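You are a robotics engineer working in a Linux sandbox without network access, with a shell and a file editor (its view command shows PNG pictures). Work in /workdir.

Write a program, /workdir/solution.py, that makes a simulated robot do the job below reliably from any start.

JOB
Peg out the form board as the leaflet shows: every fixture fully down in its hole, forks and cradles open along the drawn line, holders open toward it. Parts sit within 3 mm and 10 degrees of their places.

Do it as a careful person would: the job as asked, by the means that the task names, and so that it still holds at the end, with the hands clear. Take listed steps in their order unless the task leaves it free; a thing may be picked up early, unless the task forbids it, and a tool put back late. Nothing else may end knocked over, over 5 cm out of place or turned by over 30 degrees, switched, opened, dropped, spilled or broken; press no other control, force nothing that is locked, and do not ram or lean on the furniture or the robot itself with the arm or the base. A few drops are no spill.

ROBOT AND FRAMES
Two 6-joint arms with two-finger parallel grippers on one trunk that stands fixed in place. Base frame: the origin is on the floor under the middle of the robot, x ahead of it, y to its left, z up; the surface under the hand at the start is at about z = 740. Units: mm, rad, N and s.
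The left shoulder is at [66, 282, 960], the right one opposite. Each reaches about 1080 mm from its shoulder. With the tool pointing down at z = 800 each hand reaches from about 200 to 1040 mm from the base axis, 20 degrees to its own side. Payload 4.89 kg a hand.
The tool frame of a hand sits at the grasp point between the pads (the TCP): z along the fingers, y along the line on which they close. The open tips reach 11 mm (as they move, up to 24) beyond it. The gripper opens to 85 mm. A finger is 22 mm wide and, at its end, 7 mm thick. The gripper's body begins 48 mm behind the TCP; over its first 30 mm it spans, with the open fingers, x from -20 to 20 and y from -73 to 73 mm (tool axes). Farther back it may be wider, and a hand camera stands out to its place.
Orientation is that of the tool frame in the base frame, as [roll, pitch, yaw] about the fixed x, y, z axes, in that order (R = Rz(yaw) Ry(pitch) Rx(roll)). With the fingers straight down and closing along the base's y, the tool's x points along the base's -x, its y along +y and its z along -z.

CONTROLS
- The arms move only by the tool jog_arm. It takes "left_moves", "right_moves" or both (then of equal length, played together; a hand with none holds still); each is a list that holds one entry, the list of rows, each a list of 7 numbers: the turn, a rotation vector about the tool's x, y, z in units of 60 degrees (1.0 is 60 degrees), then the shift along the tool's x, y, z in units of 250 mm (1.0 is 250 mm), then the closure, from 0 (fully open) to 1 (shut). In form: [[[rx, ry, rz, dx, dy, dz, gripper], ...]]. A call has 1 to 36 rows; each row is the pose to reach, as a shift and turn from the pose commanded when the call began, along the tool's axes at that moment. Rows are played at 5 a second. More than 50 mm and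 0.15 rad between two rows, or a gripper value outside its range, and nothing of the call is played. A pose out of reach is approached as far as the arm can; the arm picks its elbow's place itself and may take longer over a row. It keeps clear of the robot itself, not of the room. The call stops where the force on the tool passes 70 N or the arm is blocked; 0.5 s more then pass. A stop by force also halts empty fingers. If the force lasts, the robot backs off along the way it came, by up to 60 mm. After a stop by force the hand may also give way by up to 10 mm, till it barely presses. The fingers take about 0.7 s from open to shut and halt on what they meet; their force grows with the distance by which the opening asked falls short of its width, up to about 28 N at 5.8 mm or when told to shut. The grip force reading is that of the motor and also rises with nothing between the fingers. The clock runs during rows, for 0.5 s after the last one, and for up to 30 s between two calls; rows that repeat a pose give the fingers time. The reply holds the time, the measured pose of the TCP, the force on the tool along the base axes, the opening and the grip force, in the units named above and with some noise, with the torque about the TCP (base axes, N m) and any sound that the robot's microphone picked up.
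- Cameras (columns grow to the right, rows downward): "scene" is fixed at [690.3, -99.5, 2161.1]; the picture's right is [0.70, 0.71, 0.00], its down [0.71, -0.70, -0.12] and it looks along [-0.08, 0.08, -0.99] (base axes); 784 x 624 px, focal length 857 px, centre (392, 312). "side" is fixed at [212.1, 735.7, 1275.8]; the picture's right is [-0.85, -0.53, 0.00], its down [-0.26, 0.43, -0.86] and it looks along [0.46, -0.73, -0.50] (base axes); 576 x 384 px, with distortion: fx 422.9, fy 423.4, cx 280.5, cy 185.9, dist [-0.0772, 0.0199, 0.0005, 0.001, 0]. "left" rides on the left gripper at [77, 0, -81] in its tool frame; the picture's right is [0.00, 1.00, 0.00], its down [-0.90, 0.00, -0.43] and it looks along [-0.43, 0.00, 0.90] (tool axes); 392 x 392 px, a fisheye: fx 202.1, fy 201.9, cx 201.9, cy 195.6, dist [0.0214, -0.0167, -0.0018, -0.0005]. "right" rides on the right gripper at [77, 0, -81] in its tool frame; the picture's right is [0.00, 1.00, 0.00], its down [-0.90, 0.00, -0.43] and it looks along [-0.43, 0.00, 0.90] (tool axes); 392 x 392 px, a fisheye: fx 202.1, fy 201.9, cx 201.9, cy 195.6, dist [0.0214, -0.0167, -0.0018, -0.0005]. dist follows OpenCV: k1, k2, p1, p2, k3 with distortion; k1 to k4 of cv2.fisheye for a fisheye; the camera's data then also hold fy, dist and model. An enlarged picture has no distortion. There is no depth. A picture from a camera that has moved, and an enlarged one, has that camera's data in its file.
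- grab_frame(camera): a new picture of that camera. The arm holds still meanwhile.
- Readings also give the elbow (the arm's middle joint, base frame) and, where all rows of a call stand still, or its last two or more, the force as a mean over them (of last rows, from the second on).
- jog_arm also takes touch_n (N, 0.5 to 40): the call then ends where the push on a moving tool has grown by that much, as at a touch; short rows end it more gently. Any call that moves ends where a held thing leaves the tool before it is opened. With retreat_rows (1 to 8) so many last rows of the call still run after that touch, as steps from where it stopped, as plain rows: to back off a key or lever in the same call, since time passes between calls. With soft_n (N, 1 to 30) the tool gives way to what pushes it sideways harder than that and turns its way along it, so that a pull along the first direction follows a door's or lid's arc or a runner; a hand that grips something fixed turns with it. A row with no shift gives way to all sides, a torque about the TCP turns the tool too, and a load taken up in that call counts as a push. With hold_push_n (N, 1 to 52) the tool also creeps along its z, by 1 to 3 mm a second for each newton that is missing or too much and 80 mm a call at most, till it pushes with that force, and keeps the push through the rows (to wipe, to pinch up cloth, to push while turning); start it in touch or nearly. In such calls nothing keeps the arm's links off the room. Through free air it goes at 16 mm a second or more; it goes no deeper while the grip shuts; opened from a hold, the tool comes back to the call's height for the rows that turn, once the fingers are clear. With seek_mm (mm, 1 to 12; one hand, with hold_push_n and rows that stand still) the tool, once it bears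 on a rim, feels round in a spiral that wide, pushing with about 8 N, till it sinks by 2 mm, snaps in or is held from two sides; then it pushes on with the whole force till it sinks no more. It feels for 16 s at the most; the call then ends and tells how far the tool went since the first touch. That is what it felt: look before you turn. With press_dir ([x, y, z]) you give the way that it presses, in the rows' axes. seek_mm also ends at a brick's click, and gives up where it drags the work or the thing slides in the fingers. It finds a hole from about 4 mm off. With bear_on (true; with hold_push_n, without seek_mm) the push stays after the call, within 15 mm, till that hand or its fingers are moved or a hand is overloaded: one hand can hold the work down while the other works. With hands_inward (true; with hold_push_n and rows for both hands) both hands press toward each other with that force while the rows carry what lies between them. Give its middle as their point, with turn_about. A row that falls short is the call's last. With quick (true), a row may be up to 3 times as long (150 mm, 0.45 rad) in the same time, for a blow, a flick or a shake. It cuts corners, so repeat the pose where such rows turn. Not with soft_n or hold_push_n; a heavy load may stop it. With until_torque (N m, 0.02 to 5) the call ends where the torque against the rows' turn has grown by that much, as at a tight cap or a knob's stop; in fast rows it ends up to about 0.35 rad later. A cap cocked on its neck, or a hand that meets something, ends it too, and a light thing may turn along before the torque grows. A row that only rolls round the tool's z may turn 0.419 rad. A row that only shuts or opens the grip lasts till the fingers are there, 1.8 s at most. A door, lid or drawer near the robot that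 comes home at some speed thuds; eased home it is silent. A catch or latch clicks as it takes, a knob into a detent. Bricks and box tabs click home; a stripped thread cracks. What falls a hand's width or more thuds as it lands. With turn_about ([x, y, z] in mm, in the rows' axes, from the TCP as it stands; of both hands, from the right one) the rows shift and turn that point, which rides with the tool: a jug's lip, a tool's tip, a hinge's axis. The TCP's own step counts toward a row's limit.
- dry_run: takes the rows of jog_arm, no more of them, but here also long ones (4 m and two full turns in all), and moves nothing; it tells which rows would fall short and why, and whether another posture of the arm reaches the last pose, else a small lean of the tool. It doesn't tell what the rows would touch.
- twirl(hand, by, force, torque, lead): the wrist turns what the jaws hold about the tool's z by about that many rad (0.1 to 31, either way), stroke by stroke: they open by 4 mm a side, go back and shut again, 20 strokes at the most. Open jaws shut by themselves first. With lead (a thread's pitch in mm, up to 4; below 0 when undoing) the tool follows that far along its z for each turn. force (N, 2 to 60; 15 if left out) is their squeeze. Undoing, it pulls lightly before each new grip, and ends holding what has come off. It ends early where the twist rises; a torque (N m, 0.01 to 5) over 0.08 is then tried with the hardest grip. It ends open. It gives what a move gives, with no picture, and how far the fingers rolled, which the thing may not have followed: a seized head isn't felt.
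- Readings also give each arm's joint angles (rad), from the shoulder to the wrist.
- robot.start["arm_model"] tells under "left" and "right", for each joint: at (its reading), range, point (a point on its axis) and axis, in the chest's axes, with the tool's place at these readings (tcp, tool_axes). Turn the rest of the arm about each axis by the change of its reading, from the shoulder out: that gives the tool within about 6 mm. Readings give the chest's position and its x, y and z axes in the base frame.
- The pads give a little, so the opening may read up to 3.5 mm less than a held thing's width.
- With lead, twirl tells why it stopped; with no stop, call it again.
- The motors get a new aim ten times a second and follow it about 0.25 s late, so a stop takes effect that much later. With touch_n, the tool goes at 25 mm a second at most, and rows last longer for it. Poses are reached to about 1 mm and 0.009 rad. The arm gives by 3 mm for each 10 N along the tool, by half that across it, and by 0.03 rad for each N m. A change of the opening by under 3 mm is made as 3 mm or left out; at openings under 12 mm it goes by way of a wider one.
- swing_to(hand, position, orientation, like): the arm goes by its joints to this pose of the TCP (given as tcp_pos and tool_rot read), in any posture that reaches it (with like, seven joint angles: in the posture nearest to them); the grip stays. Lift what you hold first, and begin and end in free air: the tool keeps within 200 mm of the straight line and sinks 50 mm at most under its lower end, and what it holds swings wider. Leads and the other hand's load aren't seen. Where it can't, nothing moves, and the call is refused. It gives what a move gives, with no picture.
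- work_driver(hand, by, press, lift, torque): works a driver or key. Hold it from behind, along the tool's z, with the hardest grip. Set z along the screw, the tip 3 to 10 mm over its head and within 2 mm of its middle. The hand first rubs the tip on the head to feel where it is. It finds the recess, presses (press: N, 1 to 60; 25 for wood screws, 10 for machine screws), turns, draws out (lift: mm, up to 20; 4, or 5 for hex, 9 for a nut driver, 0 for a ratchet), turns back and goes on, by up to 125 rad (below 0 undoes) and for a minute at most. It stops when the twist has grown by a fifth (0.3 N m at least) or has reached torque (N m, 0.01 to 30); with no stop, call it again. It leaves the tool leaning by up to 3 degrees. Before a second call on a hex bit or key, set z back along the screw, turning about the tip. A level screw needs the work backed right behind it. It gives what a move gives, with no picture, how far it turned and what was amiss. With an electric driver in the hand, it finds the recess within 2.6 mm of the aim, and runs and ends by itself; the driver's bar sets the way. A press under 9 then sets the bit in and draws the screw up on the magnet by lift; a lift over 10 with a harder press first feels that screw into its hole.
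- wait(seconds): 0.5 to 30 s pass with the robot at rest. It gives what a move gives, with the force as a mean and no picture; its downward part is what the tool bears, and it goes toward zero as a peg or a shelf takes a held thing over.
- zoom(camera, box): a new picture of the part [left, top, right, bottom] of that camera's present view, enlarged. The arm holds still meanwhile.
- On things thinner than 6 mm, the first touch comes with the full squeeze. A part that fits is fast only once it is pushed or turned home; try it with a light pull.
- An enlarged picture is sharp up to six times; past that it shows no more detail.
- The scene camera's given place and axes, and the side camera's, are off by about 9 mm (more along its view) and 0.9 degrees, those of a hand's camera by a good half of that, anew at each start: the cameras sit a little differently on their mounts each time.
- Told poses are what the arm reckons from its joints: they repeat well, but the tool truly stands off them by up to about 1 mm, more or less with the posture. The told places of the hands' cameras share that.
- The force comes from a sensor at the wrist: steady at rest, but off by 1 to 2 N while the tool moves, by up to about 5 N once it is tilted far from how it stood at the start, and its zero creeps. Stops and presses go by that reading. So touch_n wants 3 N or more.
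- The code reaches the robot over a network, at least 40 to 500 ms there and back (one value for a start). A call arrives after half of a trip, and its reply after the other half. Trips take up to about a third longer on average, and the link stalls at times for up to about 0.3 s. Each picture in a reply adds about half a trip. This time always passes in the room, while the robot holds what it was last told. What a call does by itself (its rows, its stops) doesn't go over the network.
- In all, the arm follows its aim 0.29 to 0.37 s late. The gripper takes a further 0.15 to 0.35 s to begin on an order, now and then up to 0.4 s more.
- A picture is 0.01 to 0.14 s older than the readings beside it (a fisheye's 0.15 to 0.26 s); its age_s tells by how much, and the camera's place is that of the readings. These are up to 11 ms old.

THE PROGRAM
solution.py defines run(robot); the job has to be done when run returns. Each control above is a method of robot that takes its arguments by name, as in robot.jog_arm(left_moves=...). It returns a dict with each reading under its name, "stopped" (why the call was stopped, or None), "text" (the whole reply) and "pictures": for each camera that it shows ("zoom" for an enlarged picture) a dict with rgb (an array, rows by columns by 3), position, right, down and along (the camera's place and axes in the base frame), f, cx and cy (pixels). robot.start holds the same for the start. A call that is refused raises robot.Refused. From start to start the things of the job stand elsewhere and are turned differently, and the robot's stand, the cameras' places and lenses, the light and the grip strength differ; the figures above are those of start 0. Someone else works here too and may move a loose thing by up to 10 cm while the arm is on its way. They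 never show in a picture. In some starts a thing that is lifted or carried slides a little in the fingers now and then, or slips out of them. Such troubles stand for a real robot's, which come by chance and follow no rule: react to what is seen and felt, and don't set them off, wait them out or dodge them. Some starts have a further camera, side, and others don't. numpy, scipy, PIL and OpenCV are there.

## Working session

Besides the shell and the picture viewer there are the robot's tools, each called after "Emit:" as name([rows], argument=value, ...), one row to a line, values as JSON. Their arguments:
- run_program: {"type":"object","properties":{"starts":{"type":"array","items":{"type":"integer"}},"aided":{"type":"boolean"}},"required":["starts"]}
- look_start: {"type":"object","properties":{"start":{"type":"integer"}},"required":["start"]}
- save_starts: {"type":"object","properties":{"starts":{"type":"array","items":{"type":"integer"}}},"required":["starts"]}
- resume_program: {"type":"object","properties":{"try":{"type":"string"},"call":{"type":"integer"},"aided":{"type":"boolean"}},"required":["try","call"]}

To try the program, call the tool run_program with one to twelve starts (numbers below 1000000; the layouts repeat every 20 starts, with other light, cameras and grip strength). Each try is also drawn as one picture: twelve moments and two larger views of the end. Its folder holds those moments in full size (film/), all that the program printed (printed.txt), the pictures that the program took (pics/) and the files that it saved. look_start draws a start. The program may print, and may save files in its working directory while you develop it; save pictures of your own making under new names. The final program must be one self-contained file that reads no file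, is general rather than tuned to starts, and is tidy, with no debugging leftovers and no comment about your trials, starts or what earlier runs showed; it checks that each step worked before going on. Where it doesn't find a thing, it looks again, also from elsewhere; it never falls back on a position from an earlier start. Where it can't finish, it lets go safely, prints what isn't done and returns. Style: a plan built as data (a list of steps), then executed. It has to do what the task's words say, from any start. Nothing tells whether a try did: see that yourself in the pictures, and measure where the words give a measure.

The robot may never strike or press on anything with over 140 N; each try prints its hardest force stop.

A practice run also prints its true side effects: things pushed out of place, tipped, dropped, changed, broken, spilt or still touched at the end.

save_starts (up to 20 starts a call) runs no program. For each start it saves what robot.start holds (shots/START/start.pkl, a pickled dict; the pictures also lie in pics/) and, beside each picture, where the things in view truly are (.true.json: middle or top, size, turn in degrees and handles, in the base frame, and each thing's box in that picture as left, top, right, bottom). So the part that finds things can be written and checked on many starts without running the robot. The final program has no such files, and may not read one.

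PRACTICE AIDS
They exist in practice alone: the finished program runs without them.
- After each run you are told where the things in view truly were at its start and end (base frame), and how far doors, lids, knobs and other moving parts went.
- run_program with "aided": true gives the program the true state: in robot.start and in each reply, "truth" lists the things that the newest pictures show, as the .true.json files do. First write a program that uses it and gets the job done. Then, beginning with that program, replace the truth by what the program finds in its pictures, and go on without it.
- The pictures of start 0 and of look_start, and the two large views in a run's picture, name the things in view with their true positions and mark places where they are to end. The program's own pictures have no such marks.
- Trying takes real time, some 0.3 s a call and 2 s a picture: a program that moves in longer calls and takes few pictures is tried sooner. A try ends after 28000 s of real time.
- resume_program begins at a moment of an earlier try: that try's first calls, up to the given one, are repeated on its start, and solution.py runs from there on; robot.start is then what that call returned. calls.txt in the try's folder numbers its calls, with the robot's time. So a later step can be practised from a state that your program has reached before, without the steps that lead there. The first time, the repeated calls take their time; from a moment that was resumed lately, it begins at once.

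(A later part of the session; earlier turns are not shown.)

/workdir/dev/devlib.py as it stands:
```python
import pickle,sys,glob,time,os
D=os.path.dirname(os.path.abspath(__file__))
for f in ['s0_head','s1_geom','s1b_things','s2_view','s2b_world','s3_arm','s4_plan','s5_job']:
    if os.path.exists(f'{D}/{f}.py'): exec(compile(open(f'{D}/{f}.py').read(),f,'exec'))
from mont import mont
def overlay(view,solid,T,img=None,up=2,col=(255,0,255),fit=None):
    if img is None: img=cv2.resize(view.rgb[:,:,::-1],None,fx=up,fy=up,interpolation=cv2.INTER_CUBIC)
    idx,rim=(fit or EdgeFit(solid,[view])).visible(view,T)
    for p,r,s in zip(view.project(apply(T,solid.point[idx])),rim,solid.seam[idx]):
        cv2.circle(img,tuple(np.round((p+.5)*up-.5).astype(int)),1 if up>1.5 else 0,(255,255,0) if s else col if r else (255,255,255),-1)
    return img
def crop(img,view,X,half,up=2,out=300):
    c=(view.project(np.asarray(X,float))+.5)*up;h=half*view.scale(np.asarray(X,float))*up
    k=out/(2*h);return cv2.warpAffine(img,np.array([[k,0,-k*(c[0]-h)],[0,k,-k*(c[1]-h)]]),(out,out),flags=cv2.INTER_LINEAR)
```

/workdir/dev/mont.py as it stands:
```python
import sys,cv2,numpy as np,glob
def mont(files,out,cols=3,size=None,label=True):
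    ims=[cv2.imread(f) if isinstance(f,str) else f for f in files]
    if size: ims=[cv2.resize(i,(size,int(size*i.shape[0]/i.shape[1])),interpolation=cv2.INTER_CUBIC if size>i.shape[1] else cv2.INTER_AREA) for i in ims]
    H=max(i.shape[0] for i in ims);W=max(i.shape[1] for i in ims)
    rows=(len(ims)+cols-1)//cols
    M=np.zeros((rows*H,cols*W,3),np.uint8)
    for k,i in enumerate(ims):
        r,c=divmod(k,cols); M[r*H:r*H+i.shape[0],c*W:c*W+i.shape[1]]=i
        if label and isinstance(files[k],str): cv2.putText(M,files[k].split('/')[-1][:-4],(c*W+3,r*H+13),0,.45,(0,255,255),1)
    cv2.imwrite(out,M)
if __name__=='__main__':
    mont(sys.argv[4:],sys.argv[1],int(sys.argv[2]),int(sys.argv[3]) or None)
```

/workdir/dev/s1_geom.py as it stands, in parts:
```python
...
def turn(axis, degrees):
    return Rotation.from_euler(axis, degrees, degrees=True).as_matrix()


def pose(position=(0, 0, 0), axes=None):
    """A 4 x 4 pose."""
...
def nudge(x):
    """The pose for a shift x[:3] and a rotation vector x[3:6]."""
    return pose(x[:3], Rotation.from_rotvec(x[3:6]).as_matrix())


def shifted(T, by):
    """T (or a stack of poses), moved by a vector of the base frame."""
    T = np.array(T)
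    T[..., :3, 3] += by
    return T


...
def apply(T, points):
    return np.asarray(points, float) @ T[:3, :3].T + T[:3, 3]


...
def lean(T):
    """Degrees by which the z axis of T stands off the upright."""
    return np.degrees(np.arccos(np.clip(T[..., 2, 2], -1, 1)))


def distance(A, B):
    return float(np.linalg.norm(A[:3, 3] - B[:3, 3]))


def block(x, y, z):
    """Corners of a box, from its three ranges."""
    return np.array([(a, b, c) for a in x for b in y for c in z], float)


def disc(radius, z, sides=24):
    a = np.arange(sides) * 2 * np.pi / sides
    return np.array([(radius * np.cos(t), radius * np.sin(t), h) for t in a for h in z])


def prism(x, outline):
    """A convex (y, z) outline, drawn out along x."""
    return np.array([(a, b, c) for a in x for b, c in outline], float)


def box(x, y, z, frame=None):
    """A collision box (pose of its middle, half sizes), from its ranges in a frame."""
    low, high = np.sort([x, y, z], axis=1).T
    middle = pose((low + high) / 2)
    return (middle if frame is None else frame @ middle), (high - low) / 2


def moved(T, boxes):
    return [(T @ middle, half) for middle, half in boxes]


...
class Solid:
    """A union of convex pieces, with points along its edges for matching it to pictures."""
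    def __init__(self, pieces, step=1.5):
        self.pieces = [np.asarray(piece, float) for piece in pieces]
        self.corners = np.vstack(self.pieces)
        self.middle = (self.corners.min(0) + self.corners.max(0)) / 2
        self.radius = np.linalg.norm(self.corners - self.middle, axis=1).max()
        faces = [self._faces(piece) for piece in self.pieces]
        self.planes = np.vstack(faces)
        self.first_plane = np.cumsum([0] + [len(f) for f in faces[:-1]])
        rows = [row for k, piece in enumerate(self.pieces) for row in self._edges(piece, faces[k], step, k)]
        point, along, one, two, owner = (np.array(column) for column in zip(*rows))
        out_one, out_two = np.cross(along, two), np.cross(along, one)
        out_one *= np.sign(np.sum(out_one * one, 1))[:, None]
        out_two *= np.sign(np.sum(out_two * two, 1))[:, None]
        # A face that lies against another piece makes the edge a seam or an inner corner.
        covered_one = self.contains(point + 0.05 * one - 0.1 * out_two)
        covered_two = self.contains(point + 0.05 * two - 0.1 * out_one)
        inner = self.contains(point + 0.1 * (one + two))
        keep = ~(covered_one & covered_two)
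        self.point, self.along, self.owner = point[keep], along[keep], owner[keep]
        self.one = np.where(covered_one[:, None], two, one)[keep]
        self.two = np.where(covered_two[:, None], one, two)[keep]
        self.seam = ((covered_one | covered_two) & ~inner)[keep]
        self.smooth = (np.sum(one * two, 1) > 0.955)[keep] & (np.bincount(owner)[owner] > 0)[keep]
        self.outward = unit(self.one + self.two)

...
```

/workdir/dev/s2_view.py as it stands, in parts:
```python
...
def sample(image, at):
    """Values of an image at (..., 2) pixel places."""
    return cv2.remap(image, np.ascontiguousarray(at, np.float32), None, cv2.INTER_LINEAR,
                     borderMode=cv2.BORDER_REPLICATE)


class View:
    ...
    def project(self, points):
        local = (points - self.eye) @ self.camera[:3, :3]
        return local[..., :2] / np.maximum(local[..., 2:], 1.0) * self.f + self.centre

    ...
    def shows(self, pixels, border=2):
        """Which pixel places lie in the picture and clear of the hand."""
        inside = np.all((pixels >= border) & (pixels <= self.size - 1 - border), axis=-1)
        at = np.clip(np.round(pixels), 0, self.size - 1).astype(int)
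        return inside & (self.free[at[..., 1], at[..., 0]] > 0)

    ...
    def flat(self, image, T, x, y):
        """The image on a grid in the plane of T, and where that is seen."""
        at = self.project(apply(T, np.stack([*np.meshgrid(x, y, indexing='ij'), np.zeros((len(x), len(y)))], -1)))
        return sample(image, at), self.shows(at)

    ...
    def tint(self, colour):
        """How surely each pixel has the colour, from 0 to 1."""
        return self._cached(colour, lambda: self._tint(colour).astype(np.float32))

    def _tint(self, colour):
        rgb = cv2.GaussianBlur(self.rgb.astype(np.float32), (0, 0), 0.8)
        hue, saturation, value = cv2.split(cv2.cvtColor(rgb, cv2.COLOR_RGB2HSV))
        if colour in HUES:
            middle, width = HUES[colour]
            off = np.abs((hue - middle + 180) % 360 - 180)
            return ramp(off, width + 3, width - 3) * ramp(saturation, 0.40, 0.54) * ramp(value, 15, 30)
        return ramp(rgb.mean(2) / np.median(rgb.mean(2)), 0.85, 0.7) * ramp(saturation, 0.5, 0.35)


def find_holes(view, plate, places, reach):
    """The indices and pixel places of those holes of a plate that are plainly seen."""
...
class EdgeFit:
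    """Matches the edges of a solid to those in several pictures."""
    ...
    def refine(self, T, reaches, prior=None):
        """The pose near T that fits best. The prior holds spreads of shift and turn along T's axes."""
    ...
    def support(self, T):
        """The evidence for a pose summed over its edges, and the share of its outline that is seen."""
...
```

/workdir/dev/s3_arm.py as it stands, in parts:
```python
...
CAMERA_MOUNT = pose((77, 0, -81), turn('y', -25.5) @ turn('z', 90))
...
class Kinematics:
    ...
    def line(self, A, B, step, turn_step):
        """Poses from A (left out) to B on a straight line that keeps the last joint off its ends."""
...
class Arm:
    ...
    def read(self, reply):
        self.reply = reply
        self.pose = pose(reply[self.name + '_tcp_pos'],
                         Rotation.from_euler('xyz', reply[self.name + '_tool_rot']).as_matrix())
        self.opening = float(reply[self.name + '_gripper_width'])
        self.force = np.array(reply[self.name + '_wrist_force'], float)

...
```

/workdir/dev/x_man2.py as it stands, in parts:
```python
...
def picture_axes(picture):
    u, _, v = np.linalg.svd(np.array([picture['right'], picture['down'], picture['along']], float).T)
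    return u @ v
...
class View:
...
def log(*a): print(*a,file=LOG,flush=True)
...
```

View /tmp/a.png

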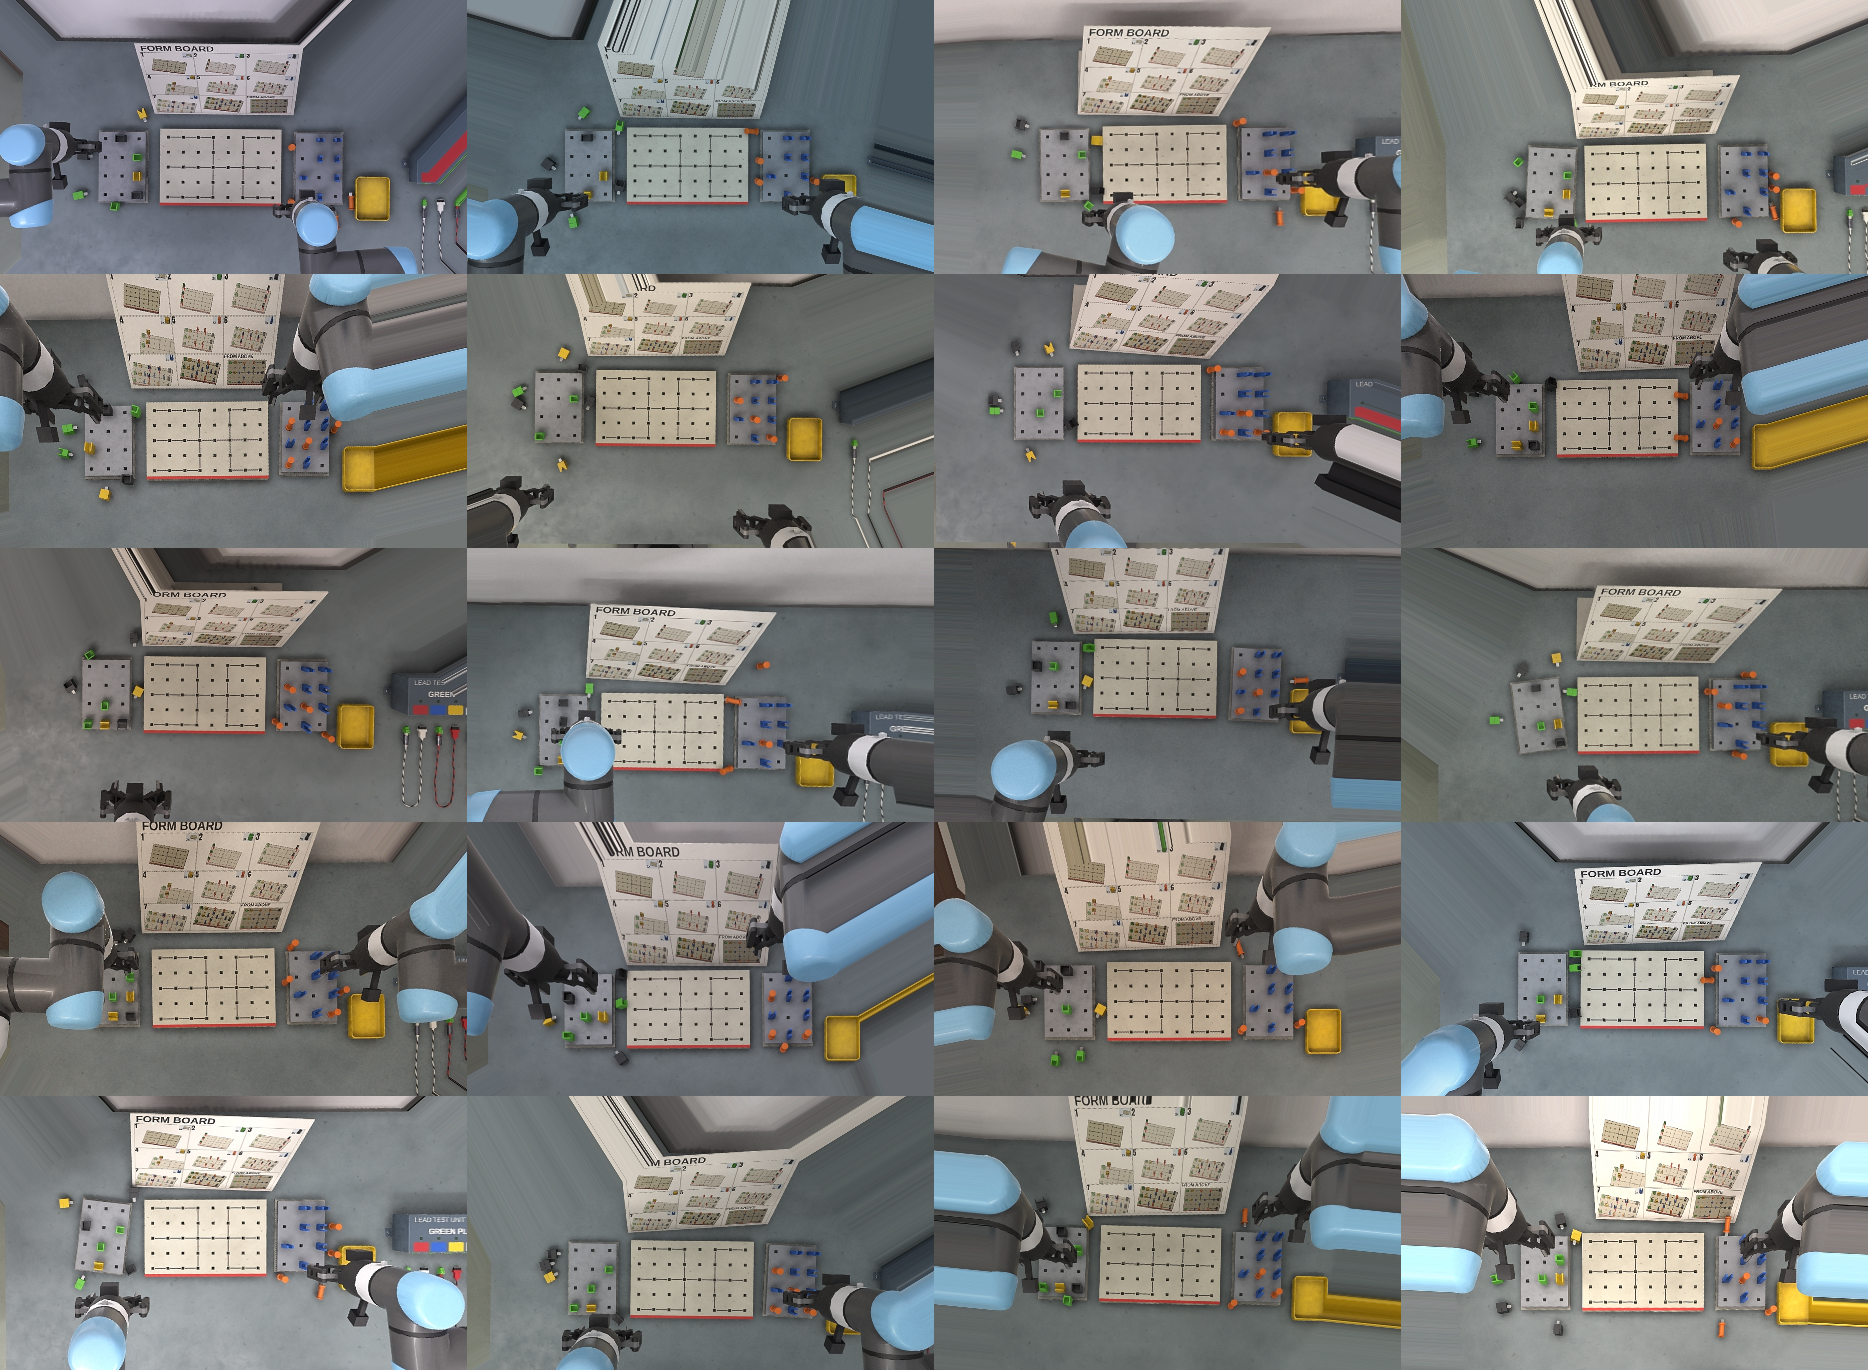

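```bash
cd /workdir/dev; python3 - <<'E'
import re
s=open('s1_geom.py').read()
s=s.replace("self.smooth = (np.sum(one * two, 1) > 0.955)[keep] & (np.bincount(owner)[owner] > 0)[keep]","self.smooth = (np.sum(one * two, 1) > 0.955)[keep]")
open('s1_geom.py','w').write(s)
E
cat > /tmp/t.py <<'E'
import sys; sys.path.insert(0,'/workdir/dev')
from devlib import *
HOLES=np.array([((r-2)*45,(c-3.5)*45,0) for r in range(5) for c in range(8)])
def calibrate(views, board):
    x = np.zeros(10)
    unpack = lambda x: (CAMERA_MOUNT @ nudge(x[:6]), board @ pose(x[6:9], turn('z', x[9])))
    for reach in (12, 3):
        seen = [(view, *find_holes(view, unpack(x)[1], HOLES, reach)) for view in views]
        def misses(x):
            mount, plate = unpack(x)
            for view in views:
                view.camera = view.tool @ mount
            return np.concatenate([(view.project(apply(plate, HOLES[index])) - at).ravel() for view, index, at in seen] + [x[:3] / 10, x[3:6] * 50])
        x = least_squares(misses, x, loss='soft_l1', x_scale='jac').x
        m=misses(x);print([len(s[1]) for s in seen],m[:-6].std().round(2),x[:3].round(2),np.degrees(x[3:6]).round(2),x[6:].round(2))
    return unpack(x)
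D=pickle.load(open('/workdir/runs/006_start0/pics.pkl','rb'))
V={};M={}
for h in('left','right'):
    vs=[View(p,p['tool']@CAMERA_MOUNT,p['tool'],p['opening']) for p in D['pics'] if p['tag']==h+' cal']
    t=time.time();M[h],B=calibrate(vs,pose((655,-20,758)));print(time.time()-t)
    V[h]=[View(p,p['tool']@M[h],p['tool'],p['opening']) for p in D['pics'] if p['tag'].startswith(h+' s') or p['tag'].startswith(h+' w')]
pickle.dump(M,open('/tmp/M.pkl','wb'))
def fl(v,c,z,hx,hy,k=2.5):
    x=np.arange(hx,-hx,-1/k);y=np.arange(hy,-hy,-1/k)
    im=v.flat(v.rgb,pose((*c,z)),x,y)[0][:,:,::-1].copy()
    im=np.clip(im*1.5,0,255).astype(np.uint8)
    for g in range(-200,201,10):
        cv2.line(im,(int((hy-g)*k),0),(int((hy-g)*k),14 if g%50 else 28),(0,255,255));cv2.line(im,(0,int((hx-g)*k)),(14 if g%50 else 28,int((hx-g)*k)),(0,255,255))
    return im
mont([fl(V['left'][i],(655,275),761,125,95) for i in (1,3,6,7)]+[fl(V['right'][i],(590,-475),z,125,95) for i,z in ((1,765),(3,765),(7,765),(7,742))],'/tmp/a.png',4)
E
python3 /tmp/t.py
```

```text
[17, 9, 11, 15, 6, 9, 9] 0.15 [-3.39 -0.05  0.01] [-0.09  0.1  -0.28] [ 0.09 -0.   -0.23  0.17]
[18, 11, 11, 14, 7, 9, 9] 0.15 [-3.39 -0.05  0.01] [-0.09  0.1  -0.29] [ 0.09  0.   -0.22  0.18]
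0.9963958263397217
[22, 17, 10, 18, 7, 14, 9] 0.23 [ 3.68 -1.62  0.24] [-0.33 -0.26  0.2 ] [ 0.82 -0.97  0.6  -0.07]
[22, 18, 10, 18, 6, 14, 9] 0.23 [ 3.71 -1.61  0.23] [-0.33 -0.26  0.2 ] [ 0.83 -0.96  0.61 -0.06]
0.892819881439209
```

View /tmp/a.png

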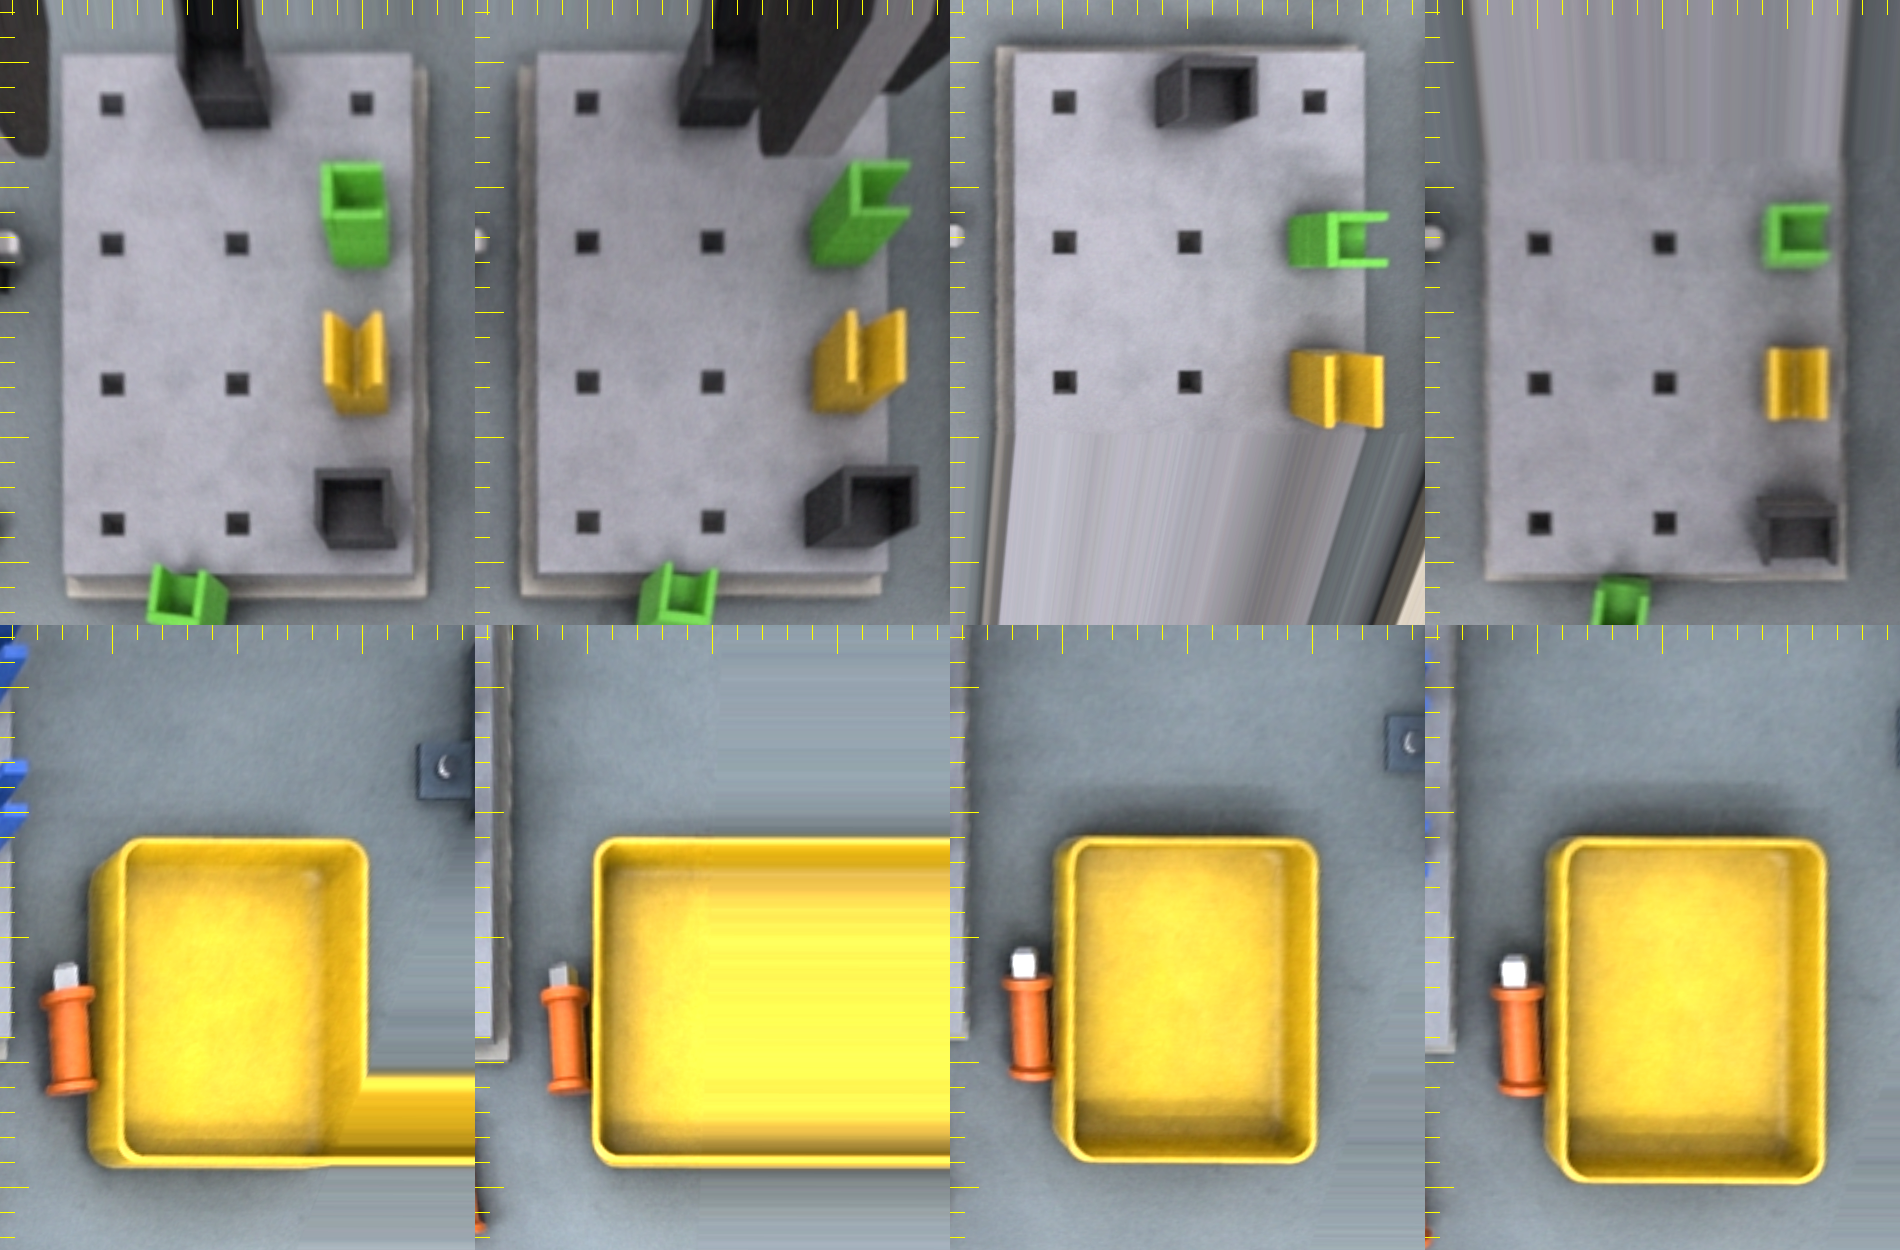

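```bash
cd /workdir/dev; cat > /tmp/t.py <<'E'
import sys; sys.path.insert(0,'/workdir/dev')
from devlib import *
P=pickle.load(open('/workdir/runs/005_start0/pics.pkl','rb'))
FIX={'left':nudge([-3.39,0,.31,*np.radians([-.09,.11,-.29])]),'right':nudge([3.67,-1.98,-.16,*np.radians([-.4,-.25,.2])])}
def V(d):
    tool=pose(d['tool'][0],picture_axes(d)@CAMERA_MOUNT[:3,:3].T);return View(d,tool@CAMERA_MOUNT@FIX[d['hand']],tool,d['w'])
def fork():
    return [block((-6, 6), (-10, 10), (0, 16))] + [
        np.vstack([block((-6, 6), (s * 5, s * 10), (16,)), block((-4, 4), (s * 6, s * 10), (44,))]) for s in (-1, 1)]
ims=[]
for c in[(571,-315,777),(683,-365,777)]:
    R=turn('z',-90)
    vs=[V(d) for d in P if d['tag']=='geo%s'%(c,)]
    S=Solid([peg()]+fork(),1.0);T=pose(np.array(c)-R@S.middle,R)
    others=[(Solid([block((400,900),(-500,500),(700,760.8))],300),np.eye(4))]
    f=EdgeFit(S,vs,others,'blue');T=f.refine(T,[3,2,1.2,.7]);print(c,apply(T,S.middle).round(1),np.round(f.support(T),2))
    for v in vs:
        v.rgb=np.clip(v.rgb*1.6,0,255).astype(np.uint8)
        ims.append(crop(overlay(v,S,T,fit=f,up=3),v,np.add(c,(0,0,5)),28,up=3,out=440))
mont(ims,'/tmp/a.png',4)
E
python3 /tmp/t.py
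```

```text
(571, -315, 777) [ 571.1 -316.1  778.3] [585.01   0.91]
(683, -365, 777) [ 682.9 -366.1  779.1] [529.79   0.88]
```

View /tmp/a.png

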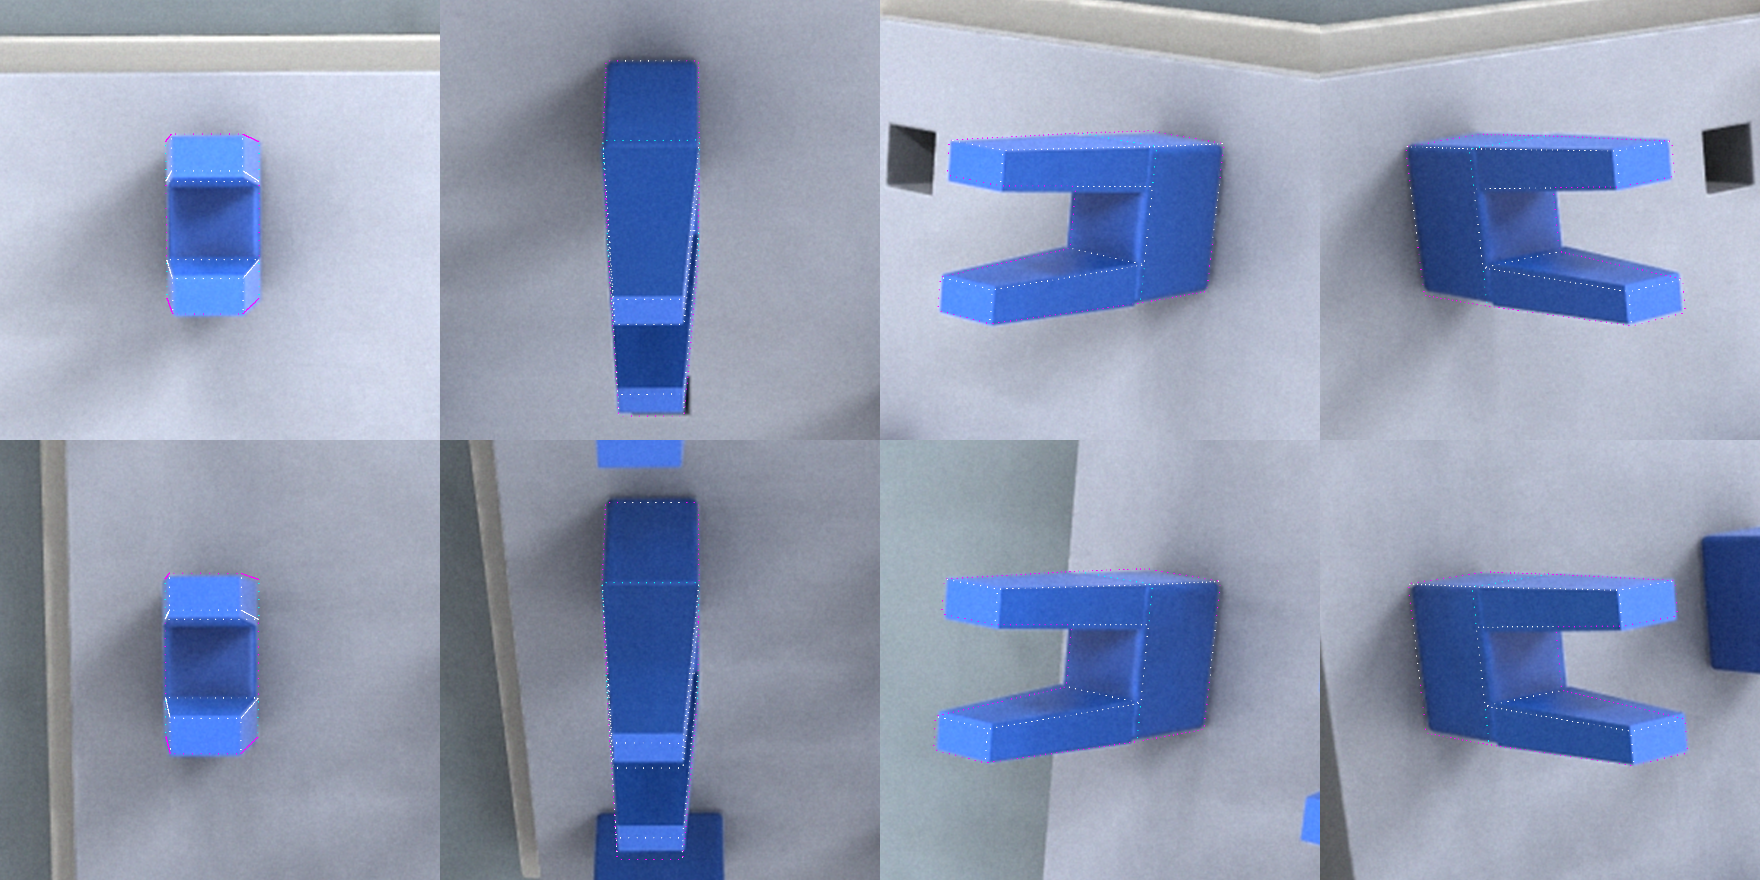

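```bash
cd /workdir/dev; cat > /tmp/t.py <<'E'
import sys; sys.path.insert(0,'/workdir/dev')
from devlib import *
P=pickle.load(open('/workdir/runs/005_start0/pics.pkl','rb'))
FIX={'left':nudge([-3.39,0,.31,*np.radians([-.09,.11,-.29])]),'right':nudge([3.71,-1.61,.23,*np.radians([-.33,-.26,.2])])}
def V(d):
    tool=pose(d['tool'][0],picture_axes(d)@CAMERA_MOUNT[:3,:3].T);return View(d,tool@CAMERA_MOUNT@FIX[d['hand']],tool,d['w'])
def fork(a,b,c,d,h):
    return [block((-6, 6), (-10, 10), (0, 16))] + [
        np.vstack([block((-6, 6), (s * a, s * 10), (16,)), block((-b, b), (s * c, s * d), (h,))]) for s in (-1, 1)]
def post(a,b,c,d,h): return [disc(a, (0, d)), disc(b, (d, h)), disc(c, (h, 41))]
others=[(Solid([block((400,900),(-500,500),(700,760.8))],300),np.eye(4))]
def ly(az,roll): return turn('z',az)@turn('y',90)@turn('z',roll)
for mk,x,col,CS in((fork,[5,4,6,10,44],'blue',[((571,-315,777),turn('z',-90)),((683,-365,777),turn('z',-90))]),(post,[10,7,9,4,38],'orange',[((553,-233,766),turn('z',155)),((498,-367,750),ly(183,20))])):
  VS={c:[V(d) for d in P if d['tag']=='geo%s'%(c,)] for c,_ in CS}
  def ev(x,pr=False):
    S=Solid([peg()]+mk(*x),1.0);tot=0
    for c,R in CS:
        T=pose(np.array(c)-R@S.middle,R)
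        f=EdgeFit(S,VS[c],others if c[2]>767 else [],col);T=f.refine(T,[2,1.2,.7]);tot+=f.support(T)[0]
        if pr: print(apply(T,S.middle).round(1),np.round(f.support(T),2))
    return tot
  best=ev(x)
  for it in range(2):
    for k in range(5):
        for s in(-.5,.5):
            y=list(x);y[k]+=s;e=ev(y)
            if e>best: best,x=e,y
  print(x,best);ev(x,True)
E
python3 /tmp/t.py
```

```text
[4.5, 4, 5.5, 10, 43.5] 1224.859429767086
[ 571.4 -316.   778.1] [640.93   0.93]
[ 683.2 -366.1  779.1] [583.93   0.88]
[10, 7, 9.5, 4.5, 38] 954.6894036455351
[ 553.6 -233.6  766.8] [388.47   0.94]
[ 498.3 -368.5  750.1] [566.22   0.92]
```

```bash
cd /workdir/dev; cat > s1b_things.py <<'E'
# ------------------------------------------------------------------ the things

HOLE, PEG_LENGTH = 9.0, 12.0
BOARD_HALF, BOARD_HEIGHT = (115.0, 182.0), 18.0
RACK_HALF, RACK_HEIGHT = (104.0, 70.0), 21.0
TRAY_HALF, TRAY_HEIGHT = (65.0, 48.0), 28.0
LEAFLET_HALF_WIDTH, LEAFLET_LENGTH = 214.0, 297.0
LEAFLET_SLOPE = pose(axes=turn('y', -59))
BOARD_HOLES = np.array([(45.0 * (row - 2), 45.0 * (column - 3.5), 0) for row in range(5) for column in range(8)])
RACK_HOLES = np.array([(x, y, 0.0) for x in (-84, -28, 28, 84) for y in (-50, 0, 50)])
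HUES = {'green': (105, 30), 'yellow': (46, 12), 'orange': (19, 11), 'blue': (222, 18), 'red': (355, 10)}


def peg():
    return np.vstack([block((-4, 4), (-4, 4), (0, -9.5)), block((-2.6, 2.6), (-2.6, 2.6), (-PEG_LENGTH,))])


def holder(half_width):
    """A block with three walls on top; it is open toward +x."""
    w = half_width
    return [block((-11, 11), (-w, w), (0, 16)), block((-11, -8), (-w, w), (16, 30)),
            block((-8, 11), (-w, 3 - w), (16, 30)), block((-8, 11), (w - 3, w), (16, 30))]


def cradle():
    """A block with a V groove along x."""
    return [block((-13, 13), (-10, 10), (0, 16))] + [
        prism((-13, 13), [(s * 1, 16), (s * 10, 16), (s * 10.5, 27), (s * 7.5, 27)]) for s in (-1, 1)]


def post():
    return [disc(10, (0, 4)), disc(7, (4, 38)), disc(9.4, (38, 41))]


def fork():
    """Two tapered prongs; the slot between them runs along x."""
    return [block((-6, 6), (-10, 10), (0, 16))] + [
        np.vstack([block((-6, 6), (s * 4.5, s * 10), (16,)), block((-4, 4), (s * 5.5, s * 10), (44,))])
        for s in (-1, 1)]


class Kind:
    """One sort of fixture. Its frame lies at the root of its square peg, with z up through the body."""

    def __init__(self, name, colour, pieces, symmetry):
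        self.name, self.colour, self.symmetry = name, colour, symmetry
        self.is_round = symmetry == 90
        self.solid = Solid([peg()] + pieces)
        groups = self.solid.pieces if self.is_round else [peg(), np.vstack(pieces)]
        self.boxes = [box(*zip(group.min(0), group.max(0))) for group in groups]
        self.height = self.solid.corners[:, 2].max()


KINDS = {kind.name: kind for kind in (
    Kind('plug holder', 'green', holder(10), 360),
    Kind('switch holder', 'black', holder(14), 360),
    Kind('cradle', 'yellow', cradle(), 180),
    Kind('post', 'orange', post(), 90),
    Kind('fork', 'blue', fork(), 180))}


class Part:
    """A fixture as it was last seen."""

    def __init__(self, kind, T):
        self.kind, self.pose = kind, T
        self.failures = 0

    @property
    def middle(self):
        return apply(self.pose, self.kind.solid.middle)


def slab(half, top, bottom):
    return (-half[0], half[0]), (-half[1], half[1]), (bottom, top)


class Bench:
    """What is known of the bench. Board and racks have their frames on their top faces."""

    BOARD = Solid([block(*slab(BOARD_HALF, -0.4, -BOARD_HEIGHT))], 500)
    RACK = Solid([block(*slab(RACK_HALF, -0.4, -RACK_HEIGHT))], 500)
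    TRAY = Solid([block(*slab(TRAY_HALF, TRAY_HEIGHT, 0))], 500)
    LEAFLET = Solid([block((0, LEAFLET_LENGTH), (-LEAFLET_HALF_WIDTH, LEAFLET_HALF_WIDTH), (-1, 0))], 500)

    def __init__(self, board):
        self.board = board
        self.leaflet = self.tray = None
        self.racks, self.parts = {}, []

    @property
    def table(self):
        """The frame on the table under the middle of the board."""
        return shifted(self.board, (0, 0, -BOARD_HEIGHT))

    def hole(self, row, column, yaw=0):
        return self.board @ pose(BOARD_HOLES[8 * row + column], turn('z', yaw))

    def holes(self):
        plates = [(self.board, BOARD_HOLES)] + [(rack, RACK_HOLES) for rack in self.racks.values()]
        return [plate @ pose(place) for plate, places in plates for place in places]

    def seat(self, T):
        """The hole in which a part at T sits, if any."""
        return next((hole for hole in self.holes() if distance(hole, T) < 4 and lean(T) < 10), None)

    def fixed_solids(self):
        solids = [(self.BOARD, self.board)] + [(self.RACK, rack) for rack in self.racks.values()]
        if self.tray is not None:
            solids.append((self.TRAY, self.tray))
        if self.leaflet is not None:
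            solids.append((self.LEAFLET, self.leaflet @ LEAFLET_SLOPE))
        return solids

    def occluders(self, point, but=None):
        """The solids that may hide something at a point."""
        return self.fixed_solids() + [(part.kind.solid, part.pose) for part in self.parts
                                      if part is not but and np.linalg.norm(part.middle - point) < 90]

    def boxes(self, but=()):
        """Everything that the arms keep clear of: table, wall, trunk, the gear past the tray, and the things."""
        table = self.table
        boxes = [box((-900, 900), (-1200, 1200), (-200, 0), table), box((330, 600), (-1200, 1200), (0, 900), table),
                 box((-200, 170), (-300, 300), (0, 1250)), box((-50, 330), (-1200, -530), (0, 110), table),
                 box((-400, -50), (-1200, -550), (0, 25), table), box(*slab(BOARD_HALF, 0, -60), self.board)]
        boxes += [box(*slab(np.add(RACK_HALF, 1.5), 0, -60), rack) for rack in self.racks.values()]
        if self.tray is not None:
            boxes.append(box(*slab(TRAY_HALF, TRAY_HEIGHT, -30), self.tray))
        leaflet, spare = (table @ pose((125, 0, 0)), 100) if self.leaflet is None else (self.leaflet, 2)
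        width = LEAFLET_HALF_WIDTH + spare
        boxes.append(box((-30, LEAFLET_LENGTH + 5), (-width, width), (-220, 2), leaflet @ LEAFLET_SLOPE))
        return boxes + [b for part in self.parts if part not in but for b in moved(part.pose, part.kind.boxes)]
E
cat > s2b_world.py <<'E'
# ------------------------------------------------------------------ finding the large things

def rim_marks(half, z=0.0, spacing=25.0):
    """Points round a rectangle, with their outward normals."""
    marks = []
    for axis, side in itertools.product((0, 1), (-1, 1)):
        count = max(1, round(2 * half[1 - axis] / spacing))
        for along in (2 * (np.arange(count) + 0.5) / count - 1) * half[1 - axis]:
            point, normal = np.array([along, along, z]), np.zeros(3)
            point[axis], normal[axis] = side * half[axis], side
            marks.append((point, normal))
    return np.array(marks)


def hole_marks(places):
    rim = rim_marks((HOLE / 2, HOLE / 2)) * [[1], [-1]]
    return np.vstack([rim + [place, np.zeros(3)] for place in places])


def leaflet_marks():
    marks = rim_marks((120, LEAFLET_HALF_WIDTH)) + [(120, 0, 0), (0, 0, 0)]
    return marks[marks[:, 1, 0] < 0.5] @ LEAFLET_SLOPE[:3, :3].T


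BOARD_MARKS = [('light', rim_marks((110, BOARD_HALF[1])) + [(5, 0, 0), (0, 0, 0)]),
               ('red', rim_marks((5, BOARD_HALF[1]), spacing=50) + [(-110, 0, 0), (0, 0, 0)])]
RACK_MARKS = [('light', np.vstack([rim_marks(RACK_HALF, spacing=16), hole_marks(RACK_HOLES)]))]
TRAY_MARKS = [('yellow', rim_marks(TRAY_HALF, TRAY_HEIGHT, 14))]
LEAFLET_MARKS = [('light', leaflet_marks())]


def match_marks(views, marks, around, reach, most_turn, gap):
    """Slides and turns a thing on its level till the tint drops across all its marks, coarse to fine.

    Returns the pose and the mean drop, which is near 1 for a plain match.
    """
    radius = max(np.linalg.norm(m[:, 0, :2], axis=1).max() for _, m in marks)
    swing, drop = np.radians(most_turn) * radius, 0.0
    while gap > 0.9:
        steps = lambda limit, step: np.arange(-round(limit / step), round(limit / step) + 1) * step
        shifts = np.array([(x, y, 0) for x in steps(reach, 0.7 * gap) for y in steps(reach, 0.7 * gap)])
        best = -np.inf
        for yaw in np.degrees(steps(swing, gap) / radius):
            T = around @ pose(axes=turn('z', yaw))
            total, count = np.zeros(len(shifts)), np.zeros(len(shifts))
            for view, (colour, m) in itertools.product(views, marks):
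                inner, outer = (view.project(apply(T, m[:, 0] + side * gap * m[:, 1]) + shifts[:, None])
                                for side in (-1, 1))
                seen = view.shows(inner) & view.shows(outer)
                total += np.sum(seen * np.clip(sample(view.tint(colour), inner) - sample(view.tint(colour), outer), -1, 1), 1)
                count += seen.sum(1)
            k = total.argmax()
            if total[k] > best:
                best, found, drop = total[k], shifted(T, shifts[k]), total[k] / max(count[k], 30)
        around, reach, swing, gap = found, 1.2 * gap, 1.5 * gap, gap / 2
    return around, drop


def calibrate(views, board):
    """The camera's place on the hand and the board's pose, from its holes; None if too few fit."""
    x = np.zeros(10)

    def unpack(x):
        return CAMERA_MOUNT @ nudge(x[:6]), board @ pose(x[6:9], turn('z', x[9]))

    def misses(x, seen):
        mount, plate = unpack(x)
        rows = [x[:3] / 10, x[3:6] * 50]
        for view, index, at in seen:
            view.camera = view.tool @ mount
            rows.append((view.project(apply(plate, BOARD_HOLES[index])) - at).ravel())
        return np.concatenate(rows)

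    for reach in (12, 3):
        seen = [(view, *find_holes(view, unpack(x)[1], BOARD_HOLES, reach)) for view in views]
        x = least_squares(misses, x, loss='soft_l1', x_scale='jac', args=(seen,)).x
        left_over = misses(x, seen)
    return unpack(x) if len(left_over) > 70 and np.median(np.abs(left_over)) < 0.6 else None
E
python3 - <<'E'
s=open('/workdir/dev/s2_view.py').read()
s=s.replace("""        hue, saturation, value = cv2.split(cv2.cvtColor(rgb, cv2.COLOR_RGB2HSV))
""","""        if colour == 'light':
            return np.log(rgb.mean(2) + 10) / 0.25
        hue, saturation, value = cv2.split(cv2.cvtColor(rgb, cv2.COLOR_RGB2HSV))
""")
open('/workdir/dev/s2_view.py','w').write(s)
E
cat > /tmp/t.py <<'E'
import sys; sys.path.insert(0,'/workdir/dev')
from devlib import *
def show(T): return T[:3,3].round(1),np.degrees(np.arctan2(T[1,0],T[0,0])).round(1)
for s in range(20):
    S=pickle.load(open(f'/workdir/shots/{s}/start.pkl','rb'))
    p=S['pictures']['scene']
    v=View(p,pose(p['position'],picture_axes(p)))
    import json
    tr=[t for t in json.load(open(f'/workdir/shots/{s}/pics/000_scene.true.json')) if t['name']=='form board'][0] if 1 else None
    t=time.time();T,d=match_marks([v],BOARD_MARKS,pose((680,0,758)),220,25,14)
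    print(s,(T[:3,3]-tr['centre']).round(),show(T)[1],round(d,2),'%.1f'%(time.time()-t),end=' | ')
print()
D=pickle.load(open('/workdir/runs/006_start0/pics.pkl','rb'));M=pickle.load(open('/tmp/M.pkl','rb'))
for h,sd in(('left',1),('right',-1)):
    V=[View(p,p['tool']@M[h],p['tool'],p['opening']) for p in D['pics'] if p['tag'].startswith(h+' s') or p['tag'].startswith(h+' w')]
    for nm,m,ar,r in(('rack',RACK_MARKS,(655,-20+295*sd,761),100),('tray',TRAY_MARKS,(600,-480,740),100),('leaf',LEAFLET_MARKS,(800,-20,740),120)):
        t=time.time();T,d=match_marks(V,m,pose(ar),r,12,8);print(h,nm,show(T),round(d,2),'%.1f'%(time.time()-t))
E
python3 /tmp/t.py
```

```text
Traceback (most recent call last):
  File "/tmp/t.py", line 9, in <module>
    tr=[t for t in json.load(open(f'/workdir/shots/{s}/pics/000_scene.true.json')) if t['name']=='form board'][0] if 1 else None
                                                                                      ~^^^^^^^^
TypeError: string indices must be integers, not 'str'
```

```bash
cd /workdir/dev; head -c 300 ../shots/0/pics/000_scene.true.json; echo; python3 - <<'E'
import json,glob
d=json.load(open('/workdir/shots/0/pics/000_scene.true.json'));print(d.keys())
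E
sed -i "s/000_scene.true.json')) if/000_scene.true.json'))['things'] if/" /tmp/t.py; python3 /tmp/t.py
```

```text
{"time_s": 0.0, "things": [{"name": "form board", "centre": [655.0, -20.0, 749.0], "size": [364.0, 230.0, 18.0], "yaw": -90.0, "tilt": 0, "foot_top_z": [740.0, 758.0], "box": [287, 231, 539, 484]}, {"name": "plug holder", "centre": [537.0, 292.0, 761.0], "size": [22.0, 20.0, 42.0], "yaw": -8.0, "til
dict_keys(['time_s', 'things'])
0 [-7.  9.  9.] -0.5 0.89 0.8 | 1 [-3.  9.  9.] 0.0 0.86 0.7 | 2 [  2. -19.   9.] 0.5 0.72 0.8 | 3 [ -2. -13.   9.] 0.9 0.86 0.7 | 4 [-7. -1.  9.] 0.5 0.89 0.9 | 5 [-8.  9.  9.] -0.5 0.68 0.8 | 6 [7. 9. 9.] 0.0 0.88 0.6 | 7 [ 11. -28.   9.] 0.5 0.89 0.6 | 8 [7. 9. 9.] -0.5 0.89 0.7 | 9 [ -6. -14.   9.] -0.5 0.75 0.7 | 10 [2. 8. 9.] -0.9 0.9 0.7 | 11 [-4. 12.  9.] 0.5 0.85 0.9 | 12 [-4. 31.  9.] 0.5 0.79 0.7 | 13 [-19.   7.   9.] 0.5 0.91 0.7 | 14 [ 5. 16.  9.] 0.5 0.58 0.8 | 15 [-7. -2.  9.] -0.5 0.79 0.8 | 16 [20.  7.  9.] 0.0 0.86 0.6 | 17 [-5. -2.  9.] -0.5 0.87 0.8 | 18 [-14.  -7.   9.] -1.4 0.76 0.7 | 19 [15. -5.  9.] 0.0 0.83 0.7 | 
left rack (array([655.7, 275. , 761. ]), np.float64(0.0)) 0.64 2.5
left tray (array([ 484.5, -595.5,  740. ]), np.float64(-27.6)) 0.0 0.7
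left leaf (array([818.9, -34.7, 740. ]), np.float64(-0.2)) 0.76 2.4
right rack (array([ 655. , -315.7,  761. ]), np.float64(-0.0)) 0.52 2.5
right tray (array([ 563.6, -475.8,  740. ]), np.float64(0.0)) 0.39 0.9
right leaf (array([818.9, -23.5, 740. ]), np.float64(-0.2)) 0.86 2.2
```

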